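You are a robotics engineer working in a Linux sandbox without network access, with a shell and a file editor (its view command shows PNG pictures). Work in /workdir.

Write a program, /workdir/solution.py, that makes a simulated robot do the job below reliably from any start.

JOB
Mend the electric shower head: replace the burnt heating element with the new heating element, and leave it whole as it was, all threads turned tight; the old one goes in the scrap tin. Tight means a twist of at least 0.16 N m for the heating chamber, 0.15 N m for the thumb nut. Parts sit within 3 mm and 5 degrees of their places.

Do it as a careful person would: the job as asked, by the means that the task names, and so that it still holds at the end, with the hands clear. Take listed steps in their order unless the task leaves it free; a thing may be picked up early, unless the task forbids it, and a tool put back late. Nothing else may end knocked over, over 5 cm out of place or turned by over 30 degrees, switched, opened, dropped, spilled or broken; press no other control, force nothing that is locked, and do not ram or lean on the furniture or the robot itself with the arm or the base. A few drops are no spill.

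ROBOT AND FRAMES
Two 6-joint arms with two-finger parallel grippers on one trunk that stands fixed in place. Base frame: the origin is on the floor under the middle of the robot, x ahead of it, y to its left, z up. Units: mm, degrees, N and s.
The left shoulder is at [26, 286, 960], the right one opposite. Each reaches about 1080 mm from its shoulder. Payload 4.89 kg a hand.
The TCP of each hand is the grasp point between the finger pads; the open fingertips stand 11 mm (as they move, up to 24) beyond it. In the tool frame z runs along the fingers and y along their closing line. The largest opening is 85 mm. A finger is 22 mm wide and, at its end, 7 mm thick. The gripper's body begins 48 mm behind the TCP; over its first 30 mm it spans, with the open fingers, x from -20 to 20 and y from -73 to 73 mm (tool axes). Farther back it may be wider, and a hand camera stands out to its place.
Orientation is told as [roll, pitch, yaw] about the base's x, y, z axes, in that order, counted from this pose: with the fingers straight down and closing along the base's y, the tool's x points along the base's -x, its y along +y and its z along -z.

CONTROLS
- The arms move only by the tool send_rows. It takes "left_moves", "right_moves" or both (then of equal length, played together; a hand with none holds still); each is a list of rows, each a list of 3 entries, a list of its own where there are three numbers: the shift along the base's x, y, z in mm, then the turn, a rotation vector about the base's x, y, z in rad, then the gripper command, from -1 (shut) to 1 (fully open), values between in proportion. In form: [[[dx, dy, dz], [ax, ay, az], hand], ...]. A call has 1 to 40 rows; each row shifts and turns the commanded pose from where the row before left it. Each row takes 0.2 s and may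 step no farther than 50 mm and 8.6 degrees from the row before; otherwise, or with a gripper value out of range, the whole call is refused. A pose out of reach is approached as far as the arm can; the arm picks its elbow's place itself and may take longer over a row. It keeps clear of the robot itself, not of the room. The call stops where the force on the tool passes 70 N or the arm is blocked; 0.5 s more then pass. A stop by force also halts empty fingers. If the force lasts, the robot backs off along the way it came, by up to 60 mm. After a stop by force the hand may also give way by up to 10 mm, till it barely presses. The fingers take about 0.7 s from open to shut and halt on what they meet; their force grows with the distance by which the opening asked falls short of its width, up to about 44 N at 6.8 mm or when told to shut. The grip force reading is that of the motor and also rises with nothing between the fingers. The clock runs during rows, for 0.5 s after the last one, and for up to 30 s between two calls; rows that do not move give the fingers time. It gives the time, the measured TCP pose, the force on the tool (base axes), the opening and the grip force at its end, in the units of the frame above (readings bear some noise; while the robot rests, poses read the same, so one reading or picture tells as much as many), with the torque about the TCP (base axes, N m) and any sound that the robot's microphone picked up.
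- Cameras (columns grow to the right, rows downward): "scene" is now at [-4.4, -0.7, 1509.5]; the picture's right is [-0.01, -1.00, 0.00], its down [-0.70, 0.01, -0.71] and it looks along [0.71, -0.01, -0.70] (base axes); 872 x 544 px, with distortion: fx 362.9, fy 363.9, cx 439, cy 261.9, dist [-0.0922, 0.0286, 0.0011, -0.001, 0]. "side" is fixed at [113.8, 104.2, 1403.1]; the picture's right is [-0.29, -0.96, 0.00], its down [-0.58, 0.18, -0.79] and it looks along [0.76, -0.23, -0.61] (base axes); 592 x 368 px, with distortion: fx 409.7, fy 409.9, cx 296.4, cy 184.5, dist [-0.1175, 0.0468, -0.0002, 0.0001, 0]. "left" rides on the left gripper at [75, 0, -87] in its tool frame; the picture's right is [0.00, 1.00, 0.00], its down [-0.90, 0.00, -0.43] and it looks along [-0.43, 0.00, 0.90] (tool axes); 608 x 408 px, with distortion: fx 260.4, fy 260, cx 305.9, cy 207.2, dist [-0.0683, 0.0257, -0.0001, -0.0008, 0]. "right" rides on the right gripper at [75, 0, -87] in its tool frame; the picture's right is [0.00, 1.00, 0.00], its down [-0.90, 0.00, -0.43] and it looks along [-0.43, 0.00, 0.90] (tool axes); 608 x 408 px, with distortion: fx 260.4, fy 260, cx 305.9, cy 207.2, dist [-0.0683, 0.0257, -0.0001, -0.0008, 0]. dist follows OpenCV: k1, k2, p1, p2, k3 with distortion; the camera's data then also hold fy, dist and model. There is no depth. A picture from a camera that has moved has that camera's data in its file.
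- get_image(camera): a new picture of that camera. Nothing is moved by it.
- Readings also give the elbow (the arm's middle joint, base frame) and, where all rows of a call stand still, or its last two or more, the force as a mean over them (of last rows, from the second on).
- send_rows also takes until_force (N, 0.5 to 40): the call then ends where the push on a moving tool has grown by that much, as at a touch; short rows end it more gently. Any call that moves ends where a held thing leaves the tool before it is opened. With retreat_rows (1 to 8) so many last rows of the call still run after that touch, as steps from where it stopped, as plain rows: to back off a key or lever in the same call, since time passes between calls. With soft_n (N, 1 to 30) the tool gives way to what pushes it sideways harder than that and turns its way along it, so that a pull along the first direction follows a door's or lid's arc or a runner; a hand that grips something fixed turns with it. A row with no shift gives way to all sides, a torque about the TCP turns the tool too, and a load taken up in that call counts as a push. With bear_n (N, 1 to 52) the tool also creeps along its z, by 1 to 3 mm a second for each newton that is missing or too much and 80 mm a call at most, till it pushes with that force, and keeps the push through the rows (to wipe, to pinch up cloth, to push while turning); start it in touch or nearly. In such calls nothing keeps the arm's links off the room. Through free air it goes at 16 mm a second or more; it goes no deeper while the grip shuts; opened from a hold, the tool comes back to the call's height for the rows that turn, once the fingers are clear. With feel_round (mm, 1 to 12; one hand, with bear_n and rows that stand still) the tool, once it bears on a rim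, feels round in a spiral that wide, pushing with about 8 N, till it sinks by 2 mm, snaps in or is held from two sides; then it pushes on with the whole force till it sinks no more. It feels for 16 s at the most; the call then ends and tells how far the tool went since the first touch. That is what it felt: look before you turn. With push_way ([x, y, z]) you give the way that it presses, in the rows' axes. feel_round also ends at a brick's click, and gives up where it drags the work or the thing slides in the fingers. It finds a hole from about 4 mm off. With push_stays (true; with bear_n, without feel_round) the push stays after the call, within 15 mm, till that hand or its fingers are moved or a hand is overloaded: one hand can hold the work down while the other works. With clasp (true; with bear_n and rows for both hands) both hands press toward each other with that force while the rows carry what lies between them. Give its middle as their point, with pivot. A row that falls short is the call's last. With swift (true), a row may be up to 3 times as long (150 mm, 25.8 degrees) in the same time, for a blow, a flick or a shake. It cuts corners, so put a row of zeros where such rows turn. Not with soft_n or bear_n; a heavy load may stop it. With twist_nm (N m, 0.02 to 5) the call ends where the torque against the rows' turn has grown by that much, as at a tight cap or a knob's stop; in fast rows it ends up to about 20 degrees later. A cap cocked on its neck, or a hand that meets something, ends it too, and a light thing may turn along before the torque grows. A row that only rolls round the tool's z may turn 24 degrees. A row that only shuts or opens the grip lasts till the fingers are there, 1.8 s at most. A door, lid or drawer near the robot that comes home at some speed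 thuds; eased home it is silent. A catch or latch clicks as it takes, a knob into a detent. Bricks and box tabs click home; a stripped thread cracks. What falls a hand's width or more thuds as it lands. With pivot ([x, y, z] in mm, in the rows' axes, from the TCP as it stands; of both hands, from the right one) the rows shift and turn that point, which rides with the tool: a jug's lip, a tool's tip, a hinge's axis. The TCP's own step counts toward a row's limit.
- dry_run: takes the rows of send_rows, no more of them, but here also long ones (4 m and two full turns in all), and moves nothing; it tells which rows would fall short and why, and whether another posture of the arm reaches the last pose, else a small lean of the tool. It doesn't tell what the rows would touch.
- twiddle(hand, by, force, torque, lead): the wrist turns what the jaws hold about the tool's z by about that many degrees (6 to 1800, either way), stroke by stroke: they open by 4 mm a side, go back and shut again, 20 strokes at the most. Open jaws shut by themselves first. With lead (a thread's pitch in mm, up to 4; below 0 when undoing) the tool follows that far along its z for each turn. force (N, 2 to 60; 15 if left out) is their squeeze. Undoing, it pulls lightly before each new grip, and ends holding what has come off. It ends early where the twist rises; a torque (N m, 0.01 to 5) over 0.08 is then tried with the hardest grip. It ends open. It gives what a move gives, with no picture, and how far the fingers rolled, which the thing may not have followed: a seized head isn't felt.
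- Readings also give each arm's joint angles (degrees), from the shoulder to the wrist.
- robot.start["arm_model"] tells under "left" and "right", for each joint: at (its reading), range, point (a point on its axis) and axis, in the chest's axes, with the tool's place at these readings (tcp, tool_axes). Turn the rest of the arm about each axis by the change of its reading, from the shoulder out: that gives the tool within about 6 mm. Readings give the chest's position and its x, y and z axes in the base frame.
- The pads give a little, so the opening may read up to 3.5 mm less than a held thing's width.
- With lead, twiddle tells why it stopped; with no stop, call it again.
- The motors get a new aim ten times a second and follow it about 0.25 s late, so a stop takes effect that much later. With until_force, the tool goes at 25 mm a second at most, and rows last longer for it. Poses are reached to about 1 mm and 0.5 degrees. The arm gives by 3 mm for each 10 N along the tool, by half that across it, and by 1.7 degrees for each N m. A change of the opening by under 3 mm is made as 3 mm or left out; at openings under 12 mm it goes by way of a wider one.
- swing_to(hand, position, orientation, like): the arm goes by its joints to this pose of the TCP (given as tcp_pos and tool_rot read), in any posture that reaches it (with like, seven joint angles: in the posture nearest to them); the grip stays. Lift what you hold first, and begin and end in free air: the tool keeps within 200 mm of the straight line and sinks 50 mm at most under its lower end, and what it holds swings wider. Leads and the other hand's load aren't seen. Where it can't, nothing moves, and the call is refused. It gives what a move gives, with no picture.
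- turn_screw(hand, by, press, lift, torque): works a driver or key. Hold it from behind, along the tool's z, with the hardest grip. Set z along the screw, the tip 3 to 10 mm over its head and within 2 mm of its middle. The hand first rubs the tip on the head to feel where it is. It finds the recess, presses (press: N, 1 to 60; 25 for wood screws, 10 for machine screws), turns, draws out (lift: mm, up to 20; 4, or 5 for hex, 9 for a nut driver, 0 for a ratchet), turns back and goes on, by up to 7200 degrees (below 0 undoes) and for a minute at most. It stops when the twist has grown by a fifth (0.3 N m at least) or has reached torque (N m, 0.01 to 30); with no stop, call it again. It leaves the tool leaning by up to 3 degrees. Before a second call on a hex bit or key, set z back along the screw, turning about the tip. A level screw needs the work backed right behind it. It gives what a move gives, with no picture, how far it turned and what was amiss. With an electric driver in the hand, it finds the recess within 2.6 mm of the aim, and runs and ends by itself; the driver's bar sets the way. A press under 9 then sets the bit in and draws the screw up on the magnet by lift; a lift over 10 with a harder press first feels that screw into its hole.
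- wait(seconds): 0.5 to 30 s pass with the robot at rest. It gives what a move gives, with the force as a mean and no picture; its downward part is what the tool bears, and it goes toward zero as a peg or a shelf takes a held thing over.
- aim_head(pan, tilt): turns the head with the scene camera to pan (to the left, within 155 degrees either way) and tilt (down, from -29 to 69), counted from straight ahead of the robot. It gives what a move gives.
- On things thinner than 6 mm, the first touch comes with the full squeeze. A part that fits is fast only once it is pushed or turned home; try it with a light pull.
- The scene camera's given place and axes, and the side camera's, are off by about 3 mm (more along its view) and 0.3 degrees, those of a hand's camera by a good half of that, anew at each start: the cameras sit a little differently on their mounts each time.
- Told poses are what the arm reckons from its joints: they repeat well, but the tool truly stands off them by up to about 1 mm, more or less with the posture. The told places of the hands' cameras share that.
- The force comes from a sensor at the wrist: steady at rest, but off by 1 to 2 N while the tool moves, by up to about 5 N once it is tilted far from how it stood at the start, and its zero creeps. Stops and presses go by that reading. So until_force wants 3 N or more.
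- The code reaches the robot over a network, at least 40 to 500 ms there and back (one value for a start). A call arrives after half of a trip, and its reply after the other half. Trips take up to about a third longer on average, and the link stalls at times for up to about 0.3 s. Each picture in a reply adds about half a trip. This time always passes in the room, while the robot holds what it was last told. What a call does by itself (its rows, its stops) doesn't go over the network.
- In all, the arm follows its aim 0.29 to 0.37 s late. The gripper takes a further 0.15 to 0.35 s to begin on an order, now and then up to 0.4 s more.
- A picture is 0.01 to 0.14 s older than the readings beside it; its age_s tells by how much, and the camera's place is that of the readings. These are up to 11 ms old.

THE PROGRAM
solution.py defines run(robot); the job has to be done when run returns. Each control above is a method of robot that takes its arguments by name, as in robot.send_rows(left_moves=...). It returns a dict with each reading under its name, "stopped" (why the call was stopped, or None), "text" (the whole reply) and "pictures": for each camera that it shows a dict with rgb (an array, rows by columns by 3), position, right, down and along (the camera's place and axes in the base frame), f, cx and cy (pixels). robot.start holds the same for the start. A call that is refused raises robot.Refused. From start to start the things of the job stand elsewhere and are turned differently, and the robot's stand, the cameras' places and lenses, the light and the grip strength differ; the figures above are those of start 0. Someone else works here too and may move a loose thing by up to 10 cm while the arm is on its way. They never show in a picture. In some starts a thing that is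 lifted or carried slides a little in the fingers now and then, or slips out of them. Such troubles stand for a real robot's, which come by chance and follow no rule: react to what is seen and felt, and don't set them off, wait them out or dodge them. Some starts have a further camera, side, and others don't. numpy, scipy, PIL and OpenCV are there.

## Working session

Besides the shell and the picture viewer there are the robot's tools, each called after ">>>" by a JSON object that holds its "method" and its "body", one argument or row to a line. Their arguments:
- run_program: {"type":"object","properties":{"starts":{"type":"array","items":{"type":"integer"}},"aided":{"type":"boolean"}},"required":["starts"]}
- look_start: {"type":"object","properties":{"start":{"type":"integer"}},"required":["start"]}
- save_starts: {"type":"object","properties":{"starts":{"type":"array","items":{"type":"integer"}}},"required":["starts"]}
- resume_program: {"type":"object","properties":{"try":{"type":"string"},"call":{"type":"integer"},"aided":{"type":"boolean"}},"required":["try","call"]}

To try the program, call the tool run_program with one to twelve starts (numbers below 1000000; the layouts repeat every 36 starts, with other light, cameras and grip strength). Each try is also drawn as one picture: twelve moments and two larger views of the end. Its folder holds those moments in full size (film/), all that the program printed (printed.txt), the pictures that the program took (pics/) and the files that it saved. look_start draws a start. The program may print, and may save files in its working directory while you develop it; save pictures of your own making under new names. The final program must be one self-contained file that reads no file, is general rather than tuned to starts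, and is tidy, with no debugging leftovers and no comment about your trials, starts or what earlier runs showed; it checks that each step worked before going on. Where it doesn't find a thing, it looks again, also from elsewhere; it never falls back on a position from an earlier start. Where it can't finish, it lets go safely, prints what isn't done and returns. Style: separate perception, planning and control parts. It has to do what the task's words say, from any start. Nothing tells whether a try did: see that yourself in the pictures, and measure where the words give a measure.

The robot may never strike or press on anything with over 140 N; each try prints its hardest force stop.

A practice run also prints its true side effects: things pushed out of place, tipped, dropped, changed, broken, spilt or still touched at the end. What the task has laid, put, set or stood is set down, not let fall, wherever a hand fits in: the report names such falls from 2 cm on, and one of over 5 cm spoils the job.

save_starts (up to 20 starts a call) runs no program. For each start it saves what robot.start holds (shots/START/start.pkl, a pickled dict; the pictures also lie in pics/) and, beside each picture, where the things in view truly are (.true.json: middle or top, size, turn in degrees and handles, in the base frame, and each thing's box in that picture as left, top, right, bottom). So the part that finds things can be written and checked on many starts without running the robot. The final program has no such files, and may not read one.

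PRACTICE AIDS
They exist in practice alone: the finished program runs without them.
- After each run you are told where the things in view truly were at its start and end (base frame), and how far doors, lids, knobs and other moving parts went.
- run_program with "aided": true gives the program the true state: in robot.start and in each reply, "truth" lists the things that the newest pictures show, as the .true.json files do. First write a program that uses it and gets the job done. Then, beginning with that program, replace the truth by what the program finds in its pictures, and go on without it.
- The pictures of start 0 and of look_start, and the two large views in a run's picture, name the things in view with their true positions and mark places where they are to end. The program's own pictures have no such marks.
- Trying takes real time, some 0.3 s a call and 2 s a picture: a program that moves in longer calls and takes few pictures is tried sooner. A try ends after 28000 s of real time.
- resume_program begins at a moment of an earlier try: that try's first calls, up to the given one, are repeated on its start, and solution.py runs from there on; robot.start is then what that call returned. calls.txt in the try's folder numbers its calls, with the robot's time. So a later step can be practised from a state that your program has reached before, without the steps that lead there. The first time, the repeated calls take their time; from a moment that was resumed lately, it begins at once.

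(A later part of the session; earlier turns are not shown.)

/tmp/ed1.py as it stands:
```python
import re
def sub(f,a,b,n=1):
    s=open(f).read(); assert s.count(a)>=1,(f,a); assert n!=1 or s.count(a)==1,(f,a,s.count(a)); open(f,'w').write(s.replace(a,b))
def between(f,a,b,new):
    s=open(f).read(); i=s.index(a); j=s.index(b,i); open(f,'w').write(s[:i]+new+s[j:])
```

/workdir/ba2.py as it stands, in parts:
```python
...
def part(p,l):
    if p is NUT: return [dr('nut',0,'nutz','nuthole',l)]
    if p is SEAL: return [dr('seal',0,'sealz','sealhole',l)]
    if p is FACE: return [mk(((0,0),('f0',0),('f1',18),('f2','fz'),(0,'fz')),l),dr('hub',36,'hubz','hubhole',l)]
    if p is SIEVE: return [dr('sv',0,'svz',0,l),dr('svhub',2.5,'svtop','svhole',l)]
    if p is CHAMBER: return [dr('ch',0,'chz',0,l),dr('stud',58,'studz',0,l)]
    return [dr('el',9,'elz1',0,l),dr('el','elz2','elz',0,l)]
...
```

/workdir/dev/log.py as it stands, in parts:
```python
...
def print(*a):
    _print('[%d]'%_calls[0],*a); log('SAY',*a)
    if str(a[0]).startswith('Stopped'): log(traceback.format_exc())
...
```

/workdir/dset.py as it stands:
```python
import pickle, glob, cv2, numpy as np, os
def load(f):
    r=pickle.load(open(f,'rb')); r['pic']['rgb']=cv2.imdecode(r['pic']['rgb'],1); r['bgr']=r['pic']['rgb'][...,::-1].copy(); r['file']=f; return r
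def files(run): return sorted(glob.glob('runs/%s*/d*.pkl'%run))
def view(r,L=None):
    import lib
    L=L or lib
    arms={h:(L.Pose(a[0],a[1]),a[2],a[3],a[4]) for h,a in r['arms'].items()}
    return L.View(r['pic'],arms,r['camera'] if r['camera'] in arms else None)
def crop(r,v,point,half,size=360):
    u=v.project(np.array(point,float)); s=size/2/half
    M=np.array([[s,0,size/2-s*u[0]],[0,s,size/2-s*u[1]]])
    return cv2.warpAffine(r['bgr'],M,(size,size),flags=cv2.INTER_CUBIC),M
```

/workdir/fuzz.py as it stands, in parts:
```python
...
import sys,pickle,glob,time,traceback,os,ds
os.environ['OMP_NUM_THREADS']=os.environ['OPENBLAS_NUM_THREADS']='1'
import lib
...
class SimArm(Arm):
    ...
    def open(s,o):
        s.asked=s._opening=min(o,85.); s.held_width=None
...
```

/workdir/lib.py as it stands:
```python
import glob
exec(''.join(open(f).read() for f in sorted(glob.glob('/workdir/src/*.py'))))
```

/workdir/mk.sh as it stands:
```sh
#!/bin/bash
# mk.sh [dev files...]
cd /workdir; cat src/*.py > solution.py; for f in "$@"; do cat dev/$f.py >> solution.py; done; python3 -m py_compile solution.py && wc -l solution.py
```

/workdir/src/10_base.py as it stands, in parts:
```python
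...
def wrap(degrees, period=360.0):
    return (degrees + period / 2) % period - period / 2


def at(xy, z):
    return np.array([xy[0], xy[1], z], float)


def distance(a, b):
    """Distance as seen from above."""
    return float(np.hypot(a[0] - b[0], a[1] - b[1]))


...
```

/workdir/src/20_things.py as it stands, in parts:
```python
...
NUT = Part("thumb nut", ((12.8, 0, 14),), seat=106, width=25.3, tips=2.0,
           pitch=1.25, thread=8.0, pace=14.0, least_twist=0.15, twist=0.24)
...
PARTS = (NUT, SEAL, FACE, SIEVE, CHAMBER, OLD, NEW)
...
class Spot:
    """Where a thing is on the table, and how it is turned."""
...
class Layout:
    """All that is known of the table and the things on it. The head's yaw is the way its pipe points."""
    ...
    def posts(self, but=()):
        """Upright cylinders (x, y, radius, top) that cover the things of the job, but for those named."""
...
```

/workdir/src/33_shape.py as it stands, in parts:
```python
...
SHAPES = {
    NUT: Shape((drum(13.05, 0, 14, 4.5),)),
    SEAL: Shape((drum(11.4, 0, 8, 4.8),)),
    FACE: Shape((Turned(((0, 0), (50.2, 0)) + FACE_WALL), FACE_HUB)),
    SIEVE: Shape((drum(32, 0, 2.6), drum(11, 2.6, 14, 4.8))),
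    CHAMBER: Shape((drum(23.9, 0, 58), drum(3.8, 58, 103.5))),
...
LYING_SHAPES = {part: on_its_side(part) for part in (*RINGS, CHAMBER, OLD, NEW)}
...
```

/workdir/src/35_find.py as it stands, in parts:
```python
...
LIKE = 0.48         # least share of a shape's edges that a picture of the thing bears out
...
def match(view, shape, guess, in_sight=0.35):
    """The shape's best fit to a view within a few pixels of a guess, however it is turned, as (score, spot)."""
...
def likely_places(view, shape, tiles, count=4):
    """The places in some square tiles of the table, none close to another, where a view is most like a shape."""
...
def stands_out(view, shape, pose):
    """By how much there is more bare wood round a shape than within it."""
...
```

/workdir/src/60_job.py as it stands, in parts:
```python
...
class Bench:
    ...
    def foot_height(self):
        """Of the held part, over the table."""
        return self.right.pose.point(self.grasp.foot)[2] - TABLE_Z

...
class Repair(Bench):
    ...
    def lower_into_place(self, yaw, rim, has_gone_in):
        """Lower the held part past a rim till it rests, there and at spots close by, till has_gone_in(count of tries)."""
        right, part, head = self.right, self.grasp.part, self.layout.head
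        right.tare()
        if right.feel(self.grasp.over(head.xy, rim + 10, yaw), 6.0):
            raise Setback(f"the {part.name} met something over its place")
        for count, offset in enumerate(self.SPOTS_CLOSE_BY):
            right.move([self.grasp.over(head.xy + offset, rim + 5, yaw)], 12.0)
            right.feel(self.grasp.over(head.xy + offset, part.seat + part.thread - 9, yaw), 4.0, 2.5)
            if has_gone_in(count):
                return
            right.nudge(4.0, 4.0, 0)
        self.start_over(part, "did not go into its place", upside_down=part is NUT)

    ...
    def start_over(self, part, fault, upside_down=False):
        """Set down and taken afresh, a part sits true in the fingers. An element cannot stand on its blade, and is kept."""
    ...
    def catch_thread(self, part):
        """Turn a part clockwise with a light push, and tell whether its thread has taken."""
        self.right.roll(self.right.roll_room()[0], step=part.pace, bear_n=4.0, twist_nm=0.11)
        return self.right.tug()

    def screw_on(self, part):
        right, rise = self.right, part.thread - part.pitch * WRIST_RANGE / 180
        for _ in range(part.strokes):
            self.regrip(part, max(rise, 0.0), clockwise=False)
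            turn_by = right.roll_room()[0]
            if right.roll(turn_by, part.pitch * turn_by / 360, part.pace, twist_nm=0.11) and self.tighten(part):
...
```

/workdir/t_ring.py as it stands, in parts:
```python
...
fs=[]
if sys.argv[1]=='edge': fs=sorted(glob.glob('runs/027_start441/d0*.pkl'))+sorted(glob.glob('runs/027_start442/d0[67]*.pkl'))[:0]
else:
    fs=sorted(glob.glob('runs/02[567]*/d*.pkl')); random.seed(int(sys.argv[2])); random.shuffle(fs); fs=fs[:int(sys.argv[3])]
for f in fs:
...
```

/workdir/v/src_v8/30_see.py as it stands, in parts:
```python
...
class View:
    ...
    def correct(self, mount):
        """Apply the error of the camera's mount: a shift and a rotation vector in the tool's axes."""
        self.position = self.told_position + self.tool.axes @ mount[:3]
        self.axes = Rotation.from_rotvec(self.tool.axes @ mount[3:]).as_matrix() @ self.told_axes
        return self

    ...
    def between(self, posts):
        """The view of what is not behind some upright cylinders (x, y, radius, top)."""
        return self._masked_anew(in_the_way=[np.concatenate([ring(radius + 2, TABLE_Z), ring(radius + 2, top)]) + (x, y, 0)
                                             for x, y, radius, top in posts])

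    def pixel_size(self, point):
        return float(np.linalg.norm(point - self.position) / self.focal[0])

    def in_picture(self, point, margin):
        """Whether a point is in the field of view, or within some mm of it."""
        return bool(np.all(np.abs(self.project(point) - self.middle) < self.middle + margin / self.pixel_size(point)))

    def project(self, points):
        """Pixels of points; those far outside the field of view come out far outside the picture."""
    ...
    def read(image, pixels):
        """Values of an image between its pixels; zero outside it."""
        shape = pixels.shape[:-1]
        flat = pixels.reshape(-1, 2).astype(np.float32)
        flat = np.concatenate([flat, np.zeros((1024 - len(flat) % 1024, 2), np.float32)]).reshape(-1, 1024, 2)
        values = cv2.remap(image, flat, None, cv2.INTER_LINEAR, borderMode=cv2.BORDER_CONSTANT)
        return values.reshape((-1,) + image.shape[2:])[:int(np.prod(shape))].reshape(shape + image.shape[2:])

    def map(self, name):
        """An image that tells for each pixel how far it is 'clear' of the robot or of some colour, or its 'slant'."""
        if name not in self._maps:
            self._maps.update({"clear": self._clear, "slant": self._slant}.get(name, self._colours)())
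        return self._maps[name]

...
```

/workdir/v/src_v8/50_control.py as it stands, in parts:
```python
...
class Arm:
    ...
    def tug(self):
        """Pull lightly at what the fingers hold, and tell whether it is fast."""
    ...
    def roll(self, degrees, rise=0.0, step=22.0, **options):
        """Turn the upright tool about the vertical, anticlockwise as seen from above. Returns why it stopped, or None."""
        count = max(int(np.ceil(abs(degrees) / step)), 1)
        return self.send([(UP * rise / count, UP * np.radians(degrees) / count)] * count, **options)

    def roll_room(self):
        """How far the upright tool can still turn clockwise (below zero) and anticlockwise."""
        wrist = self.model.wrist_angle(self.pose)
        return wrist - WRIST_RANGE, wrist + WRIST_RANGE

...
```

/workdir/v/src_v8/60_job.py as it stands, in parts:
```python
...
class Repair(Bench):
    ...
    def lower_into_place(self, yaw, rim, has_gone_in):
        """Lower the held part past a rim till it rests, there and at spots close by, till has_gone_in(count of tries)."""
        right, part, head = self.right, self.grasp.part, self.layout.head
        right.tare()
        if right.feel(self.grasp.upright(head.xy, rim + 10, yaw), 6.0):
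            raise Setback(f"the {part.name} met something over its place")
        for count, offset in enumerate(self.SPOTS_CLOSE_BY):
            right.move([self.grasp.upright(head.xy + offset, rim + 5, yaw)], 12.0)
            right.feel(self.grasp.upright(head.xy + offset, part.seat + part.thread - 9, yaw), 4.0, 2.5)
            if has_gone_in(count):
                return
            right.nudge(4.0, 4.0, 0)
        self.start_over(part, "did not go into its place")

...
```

```bash
cd /workdir; n=$(grep -n "SAY.*did not meet" runs/029_start461/log.txt | cut -d: -f1); sed -n "$((n-14)),$((n+14))p" runs/029_start461/log.txt | cut -c1-240; echo ...; n=$(grep -n "SAY.*fingers missed" runs/029_start461/log.txt | head -1| cut -d: -f1); sed -n "$((n-26)),$((n+1))p" runs/029_start461/log.txt | cut -c1-240
```

```text
569 1252 nut:g/g/put_on/_lower2/lower_into_place R n1 d[0.6,-2.1,-0.2] g0 > p[770.7,-17.0,886.1] y-174 F[1.5,0.2,0.5] T0.00 w24.4
570 1255 nut:g/g/put_on/_lower2/lower_into_place R n8 d[0.0,0.0,-19.0] g0 unti=4.0 > p[771.2,-17.9,869.5] y-174 F[1.2,0.0,1.7] T-0.02 w24.4 TOUCH
571 1261 nut:g/g/put_on/_lower2/lower_into_place/catch_thread R n24 w[0,0,-332] g0 bear=4.0 twis=0.11 > p[770.6,-17.9,861.8] y-146 F[-1.0,-0.4,4.2] T0.03 w24.4
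572 1263 nut:g/g/put_on/_lower2/lower_into_place/catch_thread R n4 d[0.0,0.0,1.5] g0 > p[770.6,-17.9,861.9] y-146 F[0.4,-0.1,1.0] T0.01 w24.4
573 1264 nut:g/g/put_on/_lower2/lower_into_place/catch_thread R n4 d[0.0,0.0,1.5] g0 > p[770.3,-17.9,863.5] y-146 F[0.8,0.2,0.6] T0.01 w24.4
574 1266 nut:g/g/put_on/_lower2/lower_into_place/catch_thread R n4 d[0.0,0.0,1.5] g0 > p[770.4,-17.9,865.4] y-146 F[1.0,-0.1,0.6] T-0.01 w24.4
575 1267 nut:g/g/put_on/_lower2/lower_into_place R n1 d[0.0,0.0,4.0] g0 > p[770.4,-17.9,869.3] y-146 F[0.7,-0.3,0.1] T-0.03 w24.4
576 1268 nut:g/g/put_on/_lower2/lower_into_place/start_over/get_clear/rise R n2 d[0.0,0.0,24.9] g0 > p[770.3,-18.0,893.8] y-146 F[0.7,-0.3,0.1] T0.00 w24.4
577 1277 nut:g/g/put_on/_lower2/lower_into_place/start_over/_lay4/g/g/_lay2/lay_aside/_go2 R n40 d[108.7,-59.4,20.0] w[0,0,314] g0 > p[880.3,-75.5,914.1] y168 F[0.6,0.0,0.5] T-0.01 w24.4
578 1279 nut:g/g/put_on/_lower2/lower_into_place/start_over/_lay4/g/g/_lay2/lay_aside/_go2 R n8 d[9.5,-1.6,-132.0] w[0,0,16] g0 > p[890.1,-76.5,782.0] y-176 F[1.1,0.0,0.9] T-0.02 w24.4
579 1280 nut:g/g/put_on/_lower2/lower_into_place/start_over/_lay4/g/g/_lay2/lay_aside/_go2 R n1 d[-0.9,-1.5,0.0] g0 > p[888.6,-78.7,781.6] y-176 F[1.0,0.0,0.5] T0.00 w24.4
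580 PIC d068 right nut:g/g/put_on/_lower2/lower_into_place/start_over/_lay4/g/g/_lay2/lay_aside | HELD foot [0.4,0.3,8.6] tilt 180 spin 180
    = find_held foot[-0.1,-0.6,8.8] (0.0s)
581 1283 nut:g/g/put_on/_lower2/lower_into_place/start_over/_lay4/g/g/_lay2/lay_aside R n17 d[-0.1,-0.1,-42.2] g0 unti=3.5 > p[888.6,-79.1,763.7] y-176 F[1.1,0.0,1.9] T0.01 w24.4 TOUCH
SAY Setback: the thumb nut did not meet the table.
582 1285 get_clear/rise R n8 d[0.0,0.0,117.1] g0 > p[888.8,-78.8,880.2] y-176 F[1.3,0.3,0.4] T-0.01 w24.4
583 1288 nut:g/g/put_on/over_head/_go2 R n9 d[-120.0,60.0,0.0] w[0,0,2] g0 > p[768.7,-19.0,880.7] y-174 F[1.0,0.3,1.0] T0.01 w24.4
584 PIC d069 right nut:g/g/put_on/over_head | HELD foot [0.3,0.0,7.7] tilt 180 spin 180
    = find_held foot[-0.1,-0.5,7.5] (0.0s)
585 1289 nut:g/g/put_on/_lower2/lower_into_place R n3 g0 > p[768.8,-19.0,880.8] y-174 F[1.0,0.0,1.2] T0.00 w24.4
586 1290 nut:g/g/put_on/_lower2/lower_into_place R n1 d[0.0,0.0,-4.4] g0 unti=6.0 > p[768.8,-18.8,876.2] y-174 F[1.1,-0.2,0.8] T0.00 w24.4
587 1291 nut:g/g/put_on/_lower2/lower_into_place R n1 d[0.0,0.0,-5.0] g0 > p[768.8,-18.7,871.1] y-174 F[0.9,0.2,0.4] T0.02 w24.4
588 1293 nut:g/g/put_on/_lower2/lower_into_place R n8 d[0.0,0.0,-19.0] g0 unti=4.0 > p[769.2,-18.3,862.1] y-174 F[1.9,1.0,1.1] T0.00 w24.4 TOUCH
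589 1298 nut:g/g/put_on/_lower2/lower_into_place/catch_thread R n24 w[0,0,-332] g0 bear=4.0 twis=0.11 > p[769.1,-18.9,861.9] y-146 F[0.9,-0.1,4.0] T0.03 w24.4
590 1300 nut:g/g/put_on/_lower2/lower_into_place/catch_thread R n4 d[0.0,0.0,1.5] g0 > p[769.0,-19.0,861.9] y-146 F[0.8,-0.5,1.1] T0.01 w24.4
591 1301 nut:g/g/put_on/_lower2/lower_into_place/catch_thread R n4 d[0.0,0.0,1.5] g0 > p[768.9,-19.2,864.0] y-146 F[0.9,0.1,0.6] T0.00 w24.4
592 1303 nut:g/g/put_on/_lower2/lower_into_place/catch_thread R n4 d[0.0,0.0,1.5] g0 > p[768.8,-19.1,865.0] y-146 F[1.1,0.1,0.1] T0.00 w24.4
593 1304 nut:g/g/put_on/_lower2/lower_into_place/catch_thread R n4 d[0.0,0.0,1.5] g0 > p[768.7,-19.2,866.6] y-146 F[0.7,0.0,0.6] T0.00 w24.4
594 1305 nut:g/g/put_on/_lower2/lower_into_place R n1 d[0.0,0.0,4.0] g0 > p[768.9,-19.0,871.0] y-146 F[1.1,0.1,0.5] T0.02 w24.4
...
723 1640 nut:g/g/put_on/_lower2/lower_into_place/catch_thread R n4 d[0.0,0.0,1.5] g0 > p[768.3,-20.2,866.3] y-146 F[0.9,0.0,-0.3] T-0.02 w23.9
724 1641 nut:g/g/put_on/_lower2/lower_into_place R n1 d[0.0,0.0,4.0] g0 > p[768.3,-20.2,870.2] y-146 F[0.8,-0.6,-0.3] T-0.01 w23.9
725 1650 nut:g/g/put_on/_lower2/lower_into_place R n40 d[0.0,3.5,0.8] w[0,0,324] g0 > p[768.8,-16.5,870.1] y178 F[1.2,-0.4,0.2] T-0.01 w23.9
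726 1651 nut:g/g/put_on/_lower2/lower_into_place R n1 d[0.0,0.1,0.0] w[0,0,8] g0 > p[768.8,-16.5,870.1] y-174 F[1.2,-0.7,0.3] T-0.01 w23.9
727 1652 nut:g/g/put_on/_lower2/lower_into_place R n1 d[-0.5,0.3,1.4] g0 > p[768.0,-15.6,871.7] y-174 F[1.1,-0.8,0.3] T-0.01 w23.9
728 1653 nut:g/g/put_on/_lower2/lower_into_place R n8 d[0.0,0.0,-19.0] g0 unti=4.0 > p[768.2,-15.7,869.8] y-174 F[1.5,-0.7,0.9] T0.00 w23.9 TOUCH
729 1659 nut:g/g/put_on/_lower2/lower_into_place/catch_thread R n24 w[0,0,-332] g0 bear=4.0 twis=0.11 > p[767.9,-16.9,861.8] y-146 F[3.2,-2.6,3.6] T0.02 w23.9
730 1660 nut:g/g/put_on/_lower2/lower_into_place/catch_thread R n4 d[0.0,0.0,1.5] g0 > p[768.1,-16.5,861.9] y-146 F[2.6,-2.4,1.0] T0.01 w23.9
731 1662 nut:g/g/put_on/_lower2/lower_into_place/catch_thread R n4 d[0.0,0.0,1.5] g0 > p[768.3,-16.1,862.2] y-146 F[2.5,-2.4,-0.5] T0.00 w23.9
732 1663 nut:g/g/put_on/_lower2/lower_into_place/catch_thread R n4 d[0.0,0.0,1.5] g0 > p[768.6,-16.4,865.0] y-146 F[2.1,-1.8,-0.8] T0.01 w23.9
733 1665 nut:g/g/put_on/_lower2/lower_into_place/catch_thread R n4 d[0.0,0.0,1.5] g0 > p[768.2,-15.7,866.3] y-146 F[2.2,-2.9,-0.9] T0.02 w23.9
734 1666 nut:g/g/put_on/_lower2/lower_into_place R n1 d[0.0,0.0,4.0] g0 > p[768.4,-15.7,870.5] y-146 F[1.3,-0.5,-0.3] T0.00 w23.9
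735 1674 nut:g/g/put_on/_lower2/lower_into_place R n40 d[2.7,-2.7,0.9] w[0,0,332] g0 > p[771.6,-19.6,870.4] y-174 F[1.0,-0.7,0.5] T0.00 w25.6
736 1675 nut:g/g/put_on/_lower2/lower_into_place R n1 d[-0.6,0.7,1.1] g0 > p[771.5,-19.4,871.3] y-174 F[1.0,-0.9,0.4] T-0.02 w25.6
737 1677 nut:g/g/put_on/_lower2/lower_into_place R n8 d[0.0,0.0,-19.0] g0 unti=4.0 > p[771.4,-19.0,869.0] y-174 F[0.9,0.0,0.7] T-0.01 w27.2 TOUCH
738 1685 nut:g/g/put_on/_lower2/lower_into_place/catch_thread R n24 w[0,0,-332] g0 bear=4.0 twis=0.11 > p[770.3,-18.0,868.3] y-146 F[-2.7,1.4,3.8] T0.03 w26.0
739 1686 nut:g/g/put_on/_lower2/lower_into_place/catch_thread R n4 d[0.0,0.0,1.5] g0 > p[770.1,-18.1,868.4] y-146 F[-1.4,1.4,0.0] T0.01 w26.0
740 1688 nut:g/g/put_on/_lower2/lower_into_place/catch_thread R n4 d[0.0,0.0,1.5] g0 > p[770.0,-18.3,868.5] y-146 F[-1.1,1.5,-1.7] T0.01 w26.0
741 1689 nut:g/g/put_on/_lower2/lower_into_place/catch_thread R n4 d[0.0,0.0,1.5] g0 > p[769.7,-18.6,869.0] y-146 F[-1.0,1.6,-2.9] T0.02 w25.6
742 1691 nut:g/g/put_on/_lower2/lower_into_place/catch_thread R n4 d[0.0,0.0,-1.7] g0 > p[769.8,-18.4,869.0] y-146 F[-1.3,1.7,-0.2] T0.03 w25.6
743 1692 nut:g/g/put_on/screw_on/regrip R n2 g39 > p[770.9,-19.4,870.1] y-146 F[0.8,-0.6,0.4] T0.02 w40.0
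744 1696 nut:g/g/put_on/screw_on/regrip R n16 w[0,0,331] g39 > p[771.4,-19.2,870.3] y-174 F[0.9,-0.3,0.5] T0.00 w40.0 HEARD thud
745 1698 nut:g/g/put_on/screw_on/regrip R n3 g39 > p[771.4,-19.3,870.3] y-174 F[1.1,-0.4,0.5] T0.00 w40.0
746 1699 nut:g/g/put_on/screw_on/regrip/close_on R n2 d[-2.0,1.4,9.2] g39 unti=8.0 > p[769.1,-17.7,878.9] y-174 F[1.0,-0.7,0.6] T-0.02 w40.0
747 1700 nut:g/g/put_on/screw_on/regrip/close_on R n2 g0 > p[769.1,-17.8,879.8] y-174 F[0.7,-0.8,1.3] T0.00 w0.0
748 1702 nut:g/g/put_on/screw_on/regrip/close_on R n2 g41 > p[769.1,-17.8,879.8] y-174 F[0.9,-0.9,0.7] T0.00 w42.0
SAY Setback: the fingers missed the thumb nut.
749 1703 get_clear/rise R n3 d[0.0,0.0,38.9] g41 > p[769.3,-17.7,918.4] y-174 F[1.5,-0.5,0.3] T-0.01 w42.0
```

```bash
cd /workdir; for s in 461 464 465 467; do echo $s; grep -E "nut:.*(catch_thread R n2[0-9]|lower_into_place R .*unti=4)" runs/029_start$s/log.txt | grep -oE "(bear|unti).*p\[[^]]*\]" | sed -E 's/(bear|unti).*,([0-9.]+)\]/\1\2/' | head -50 | tr '\n' ' ' | sed 's/unti//g; s/ bear/>/g'; echo; done; grep -E "nut:.*(catch_thread R n2[0-9]|lower_into_place R .*unti=4)" runs/026_start4*/log.txt | grep -oE "(bear|unti).*p\[[^]]*\]" | sed -E 's/(bear|unti).*,([0-9.]+)\]/\1\2/' | tr '\n' ' ' | sed 's/unti//g; s/ bear/>/g'; echo; grep -n "nut:.*\(PIC\|pick_up\)\|PIC.*nut:" runs/029_start467/log.txt | grep -E "HELD|close_on R n2" | cut -c1-220
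```

```text
461
869.5>869.4 869.6>869.5 869.4>869.3 866.8>865.7 874.6>865.6 867.2>865.7 870.5>862.8 869.5>861.9 866.8>861.8 866.8>861.9 869.8>861.9 869.6>864.2 868.1>861.8 866.1>862.1 869.8>862.2 869.7>861.9 870.0>861.8 867.2>863.6 869.9>862.2 869.8>862.0 869.5>861.8 862.1>861.9 861.9>861.9 869.3>862.1 868.9>861.8 
464
880.9>872.0 871.9>871.8 878.6>870.4 879.1>870.3 870.4>870.3 871.6>870.1 878.8>870.2 871.3>870.3 879.8>870.3 872.4>868.8 877.3>868.9 878.8>868.7 877.7>868.6 877.0>868.9 871.1>865.1 875.3>875.2 874.5>865.2 872.5>869.0 871.8>862.5 872.5>862.7 872.4>862.5 880.1>878.9 
465
880.3>871.6 871.8>871.8 880.1>871.6 880.1>871.5 880.3>871.5 871.6>871.6 871.7>871.6 880.6>871.6 880.6>871.5 880.2>871.7 881.6>874.4 880.8>871.8 880.5>871.7 880.4>871.5 881.7>875.7 880.6>871.7 881.7>871.5 881.3>878.3 881.6>873.6 879.8>871.5 880.6>871.5 878.8>877.7 
467
880.4>872.1 872.3>872.2 880.8>868.4 877.1>868.6 878.3>868.2 870.9>868.5 874.7>865.9 874.9>866.1 876.0>866.3 870.0>866.1 874.4>866.1 873.1>872.1 873.2>872.1 871.7>863.2 871.8>863.2 873.3>872.2 873.3>863.4 870.5>863.3 871.8>862.5 871.9>870.8 871.7>870.6 880.1>878.7 
879.1>877.8 879.6>878.2 880.5>879.3 879.9>878.6 879.7>878.2 879.1>878.2 879.4>878.2 879.8>878.8 879.9>878.5 879.8>878.6 879.7>878.4 
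102: 84 PIC d016 right nut:_lay4/g/g/_lay2/lay_aside | HELD foot [-1.3,-0.6,25.6] tilt 0 spin -108
478:395 768 nut:pick_up/close_on R n2 g0 > p[858.8,-285.6,768.1] y92 F[1.0,-0.2,0.8] T0.08 w24.8
481:398 PIC d068 right nut:_lay4/g/g/_lay2/lay_aside | HELD foot [3.8,-0.4,28.8] tilt 90 spin -90
505:415 808 nut:pick_up/close_on R n2 g0 > p[858.6,-126.3,768.8] y107 F[1.1,-0.6,0.4] T0.09 w26.0
523:429 840 nut:pick_up/close_on R n2 g0 > p[619.5,-73.6,765.9] y22 F[-0.3,0.0,0.9] T0.02 w26.0
529:435 PIC d077 right nut:g/g/put_on/over_head/hold_head | HELD foot [0.4,0.6,26.3] tilt 179 spin -16
535:439 PIC d078 right nut:g/g/put_on/over_head | HELD foot [0.9,-0.6,26.0] tilt 180 spin -16
740:642 PIC d079 right nut:g/g/put_on/_lower2/lower_into_place/start_over/_lay4/g/g/_lay2/lay_aside | HELD foot [1.0,0.5,12.2] tilt 180 spin 0
758:656 1429 nut:pick_up/close_on R n2 g0 > p[928.6,-259.7,767.8] y-71 F[-1.8,0.5,0.2] T0.10 w25.6
775:669 1455 nut:pick_up/close_on R n2 g0 > p[878.8,-242.4,766.5] y47 F[-0.7,0.1,0.5] T0.01 w26.0
779:673 PIC d085 right nut:g/g/put_on/over_head/hold_head | HELD foot [-0.4,0.0,26.2] tilt 0 spin -90
785:677 PIC d086 right nut:g/g/put_on/over_head | HELD foot [0.4,-0.1,26.1] tilt 0 spin -90
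```

```bash
cd /workdir; cat > /tmp/e34.py <<'EOF'
exec(open('/tmp/ed1.py').read())
f='src/60_job.py'
sub(f,'''"did not go into its place", upside_down=part is NUT)''','''"did not go into its place")''')
sub(f,'''        self.right.roll(self.right.roll_room()[0], step=part.pace, bear_n=4.0, twist_nm=0.11)
        return self.right.tug()
''','''        self.right.roll(self.right.roll_room()[0], step=part.pace, bear_n=4.0, twist_nm=0.11)
        past_thread = self.foot_height() < part.seat + 3
        if self.right.tug():
            return True
        if past_thread and part is NUT:
            self.start_over(part, "is upside down", upside_down=True)
        return False
''')
EOF
python3 /tmp/e34.py; sed -i "s#fs=sorted(glob.glob('runs/027_start441/d0\*.pkl'))+sorted(glob.glob('runs/027_start442/d0\[67\]\*.pkl'))\[:0\]#fs=sorted(glob.glob('runs/029*/d0*.pkl'))#" t_ring.py; python3 t_ring.py edge | grep thum | cut -c10-
```

```text
441/d017 thum 90 166.0 px1.33 stand 0 0 0 0 lying 0.41 0.54 11.6 84
441/d018 thum 90 166.0 px1.58 stand 0 0 0 0 lying 0.2 0.6 9.1 3
441/d020 thum 90 166.0 px1.60 stand 0 0 0 0 lying 0.2 0.6 12.0 -92
441/d021 thum 90 166.0 px1.28 stand 0.33 0.51 1.7 0 lying 0.48 0.77 7.2 75
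441/d022 thum 90 166.0 px1.35 stand 0 0 0 0 lying 0.3 0.73 2.8 74
441/d023 thum 90 166.0 px1.34 stand 0 0 0 0 lying 0.39 0.61 7.8 78
441/d024 thum 90 166.0 px1.39 stand 0 0 0 0 lying 0.33 0.65 5.0 74
441/d025 thum 90 166.0 px1.32 stand 0.46 0.53 2.8 0 lying 0.59 0.56 4.2 75
441/d026 thum 90 166.0 px1.34 stand 0.47 0.52 2.0 0 lying 0.34 0.72 5.0 -28
441/d027 thum 90 166.0 px1.34 stand 0 0 0 0 lying 0.38 0.72 2.1 75
441/d028 thum 90 166.0 px1.41 stand 0 0 0 0 lying 0.27 0.56 10.5 26
441/d029 thum 90 166.0 px1.97 stand 0.26 0.54 11.2 0 lying 0.2 0.75 6.6 -56
441/d031 thum 90 166.0 px1.87 stand 0.33 0.71 3.3 0 lying 0 0 0 0
441/d032 thum 90 166.0 px1.60 stand 0.38 0.71 3.3 0 lying 0 0 0 0
441/d033 thum 90 166.0 px1.65 stand 0 0 0 0 lying 0.11 0.65 25.7 30
441/d034 thum 90 166.0 px1.81 stand 0.34 0.64 6.9 0 lying 0 0 0 0
441/d035 thum 90 166.0 px2.03 stand 0.33 0.75 4.0 0 lying 0 0 0 0
441/d036 thum 90 166.0 px1.56 stand 0 0 0 0 lying 0 0 0 0
441/d037 thum 90 166.0 px1.45 stand 0.36 0.56 3.3 0 lying 0.18 0.73 3.6 -12
441/d038 thum 90 166.0 px1.87 stand 0 0 0 0 lying 0 0 0 0
441/d039 thum 90 166.0 px1.42 stand 0.46 0.82 6.6 0 lying 0.39 0.76 5.4 69
441/d040 thum 90 166.0 px1.21 stand 0.42 0.55 6.3 0 lying 0.52 0.79 5.1 78
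441/d041 thum 90 166.0 px1.40 stand 0.19 0.57 21.8 0 lying 0 0 0 0
441/d042 thum 90 166.0 px1.29 stand 0.45 0.52 7.1 0 lying 0.38 0.67 5.8 79
441/d043 thum 90 166.0 px1.33 stand 0.41 0.65 2.1 0 lying 0.46 0.72 2.7 78
441/d046 thum 90 166.0 px1.77 stand 0 0 0 0 lying 0 0 0 0
460/d060 thum 90 38.0 px0.68 stand 0.43 0.8 2.5 0 lying 0.52 0.92 0.6 -52
460/d061 thum 90 38.0 px0.61 stand 0 0 0 0 lying 0.47 0.56 0.7 -49
460/d062 thum 90 38.0 px1.22 stand 0.48 0.71 2.6 0 lying 0.5 0.7 9.0 -57
460/d063 thum 90 38.0 px1.22 stand 0 0 0 0 lying 0.52 0.68 0.5 -53
460/d064 thum 90 38.0 px0.60 stand 0 0 0 0 lying 0.56 0.54 0.2 -52
461/d061 thum 90 -8.0 px0.68 stand 0.4 0.85 1.9 0 lying 0.56 0.84 1.4 84
461/d062 thum 90 -8.0 px0.61 stand 0.2 0.53 12.7 0 lying 0.5 0.56 0.6 81
464/d053 thum 90 -153.0 px0.70 stand 0.31 0.76 3.7 1 lying 0.53 0.88 1.3 -63
464/d054 thum 90 -153.0 px1.24 stand 0.31 0.68 9.6 0 lying 0.49 0.9 1.8 -62
464/d055 thum 90 -153.0 px1.24 stand 0.48 0.51 1.1 0 lying 0.5 0.8 1.3 -62
464/d056 thum 90 -153.0 px0.63 stand 0 0 0 0 lying 0 0 0 0
464/d069 thum 90 -179.0 px0.70 stand 0.41 0.69 1.6 0 lying 0.61 0.7 0.8 -89
464/d070 thum 90 -179.0 px0.63 stand 0.29 0.58 11.8 0 lying 0.54 0.62 0.5 -89
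464/d071 thum 90 -179.0 px0.63 stand 0 0 0 0 lying 0.52 0.52 0.5 -88
465/d063 thum 90 144.0 px0.69 stand 0.38 0.86 2.0 0 lying 0.62 0.87 0.5 53
465/d064 thum 90 144.0 px1.25 stand 0.46 0.64 2.2 0 lying 0.53 0.86 0.8 52
465/d065 thum 90 144.0 px1.24 stand 0.48 0.62 3.4 0 lying 0.5 0.98 0.2 51
465/d066 thum 90 144.0 px1.23 stand 0.56 0.63 0.3 0 lying 0.48 0.82 0.4 53
465/d067 thum 90 144.0 px1.24 stand 0.5 0.61 2.1 0 lying 0.49 0.93 0.5 55
465/d068 thum 90 144.0 px1.23 stand 0.54 0.52 2.4 0 lying 0.49 0.81 3.9 54
465/d069 thum 90 144.0 px1.23 stand 0.52 0.62 2.5 0 lying 0.54 0.82 0.3 53
465/d070 thum 90 144.0 px0.62 stand 0.28 0.52 12.4 0 lying 0.53 0.56 1.0 54
465/d080 thum 90 179.0 px0.70 stand 0.3 0.84 1.4 0 lying 0.53 0.87 0.1 87
465/d081 thum 90 179.0 px0.62 stand 0 0 0 0 lying 0.53 0.54 0.7 88
467/d069 thum 90 17.0 px0.70 stand 0.36 0.82 1.5 0 lying 0.66 0.88 0.4 -73
467/d070 thum 90 17.0 px1.23 stand 0.37 0.56 4.7 0 lying 0.48 0.77 6.8 -72
467/d071 thum 90 17.0 px1.24 stand 0.55 0.59 1.7 0 lying 0.53 0.82 0.5 -74
467/d072 thum 90 17.0 px1.24 stand 0.34 0.64 1.5 0 lying 0.47 0.78 1.8 -72
467/d073 thum 90 17.0 px0.62 stand 0.46 0.57 3.7 0 lying 0.52 0.64 0.2 -73
468/d062 thum 90 27.0 px0.67 stand 0.34 0.77 8.0 0 lying 0.68 0.84 0.4 -62
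468/d063 thum 90 27.0 px1.21 stand 0.45 0.83 3.4 0 lying 0.58 0.82 3.6 -64
468/d064 thum 90 27.0 px1.21 stand 0.45 0.61 4.1 0 lying 0.45 0.75 1.4 -64
468/d065 thum 90 27.0 px1.22 stand 0.48 0.64 1.2 0 lying 0.57 0.86 1.2 -64
468/d066 thum 90 27.0 px0.60 stand 0.38 0.63 6.8 0 lying 0.5 0.55 0.6 -63
```

```bash
cd /workdir; cat > t_ring3.py <<'EOF'
import os; os.environ['OMP_NUM_THREADS']=os.environ['OPENBLAS_NUM_THREADS']='1'
import dset,pickle,glob,sys,random
from lib import *
P={p.name:p for p in PARTS}; R=NUT.radius
class Fac:
    def __init__(s,ang,al): s.a=np.radians(ang); s.al=al
    def strokes(s,eye):
        a=s.a[:]; 
        return np.array([[(x+d,R*np.sin(t),R+R*np.cos(t)) for d in(-.2,.2)] for t in a for x in s.al if (eye[1]-R*np.sin(t))*np.sin(t)+(eye[2]-R-R*np.cos(t))*np.cos(t)>.3*np.linalg.norm(eye)]).reshape(-1,2,3)
    def hides(s,p,e): return np.zeros(len(p),bool)
b=LYING_SHAPES[NUT]
V={'now':b,'f7x4':replace(b,pieces=(b.pieces[0],Fac(np.arange(-45,46,15),(-4.5,-1.5,1.5,4.5)))),'f9x5':replace(b,pieces=(b.pieces[0],Fac(np.arange(-48,49,12),(-5,-2.5,0,2.5,5)))),
 'f7x3':replace(b,pieces=(b.pieces[0],Fac(np.arange(-45,46,15),(-4,0,4))))}
def sc(v,shape,xy):
    out=[]
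    for p in likely_places(v,shape,[xy],2):
        s,spot=match(v,shape,Spot(p),0.6)
        if stands_out(v,shape,spot.pose)>.5: out.append((float(s),distance(spot.xy,xy),spot.yaw))
    return max(out,default=(0,0,0))
edge=sys.argv[1]=='edge'
fs=sorted(glob.glob('runs/029*/d0*.pkl')+glob.glob('runs/027_start441/d0*.pkl')) if edge else random.Random(1).sample(sorted(glob.glob('runs/02[567]*/d*.pkl')),700)
res=[]
for f in fs:
    r=dset.load(f)
    if r['camera']!='right' or not r['tin']: continue
    t=r['truth'].get(NUT.name)
    if not t or t['centre'][2]>756 or r['held'] or (t.get('tilt')==90)!=edge: continue
    v=dset.view(r).correct(r['mount']); xy=np.array(t['centre'][:2])
    if not v.in_picture(at(xy,745),-10) or v.pixel_size(at(xy,745))>1.5 or v.read(v.map('clear'),v.project(at(xy,750)[None]))[0]<1: continue
    L=Layout(None,Spot(*r['head']),Spot(*r['block']),Spot(*r['tin']),[P[n] for n in r['fitted']],{P[n]:Spot(x) for n,x in r['laid'].items() if n!=NUT.name})
    w=v.between(L.posts()); st=sc(w,SHAPES[NUT],xy)
    res.append((st,[sc(w,s,xy) for s in V.values()],t['yaw']))
for i,k in enumerate(V):
    s=np.array([r[1][i] for r in res]); st=np.array([r[0] for r in res]); dy=np.abs(wrap(s[:,2]-np.array([r[2] for r in res])-90,180))
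    win=(s[:,0]>LIKE)&(s[:,0]>st[:,0])
    print(sys.argv[1],k,len(s),'lying wins',win.sum(),'good',(win&(s[:,1]<5)&(dy<10)).sum(),'standing wins',((st[:,0]>LIKE)&~win).sum(),'pct',np.percentile(s[:,0],[10,50,90,98]).round(2))
EOF
python3 t_ring3.py edge & python3 t_ring3.py flat; wait
```

```text
edge now 53 lying wins 28 good 25 standing wins 4 pct [0.35 0.5  0.59 0.66]
edge f7x4 53 lying wins 27 good 26 standing wins 4 pct [0.   0.49 0.61 0.66]
edge f9x5 53 lying wins 32 good 31 standing wins 4 pct [0.31 0.51 0.63 0.69]
edge f7x3 53 lying wins 27 good 26 standing wins 4 pct [0.   0.49 0.61 0.66]
flat now 187 lying wins 0 good 0 standing wins 179 pct [0.24 0.34 0.4  0.42]
flat f7x4 187 lying wins 0 good 0 standing wins 179 pct [0.   0.32 0.39 0.41]
flat f9x5 187 lying wins 0 good 0 standing wins 179 pct [0.   0.3  0.36 0.39]
flat f7x3 187 lying wins 0 good 0 standing wins 179 pct [0.   0.34 0.4  0.43]
```

```bash
cd /workdir; ./mk.sh log fake
```

```text
2270 solution.py
```

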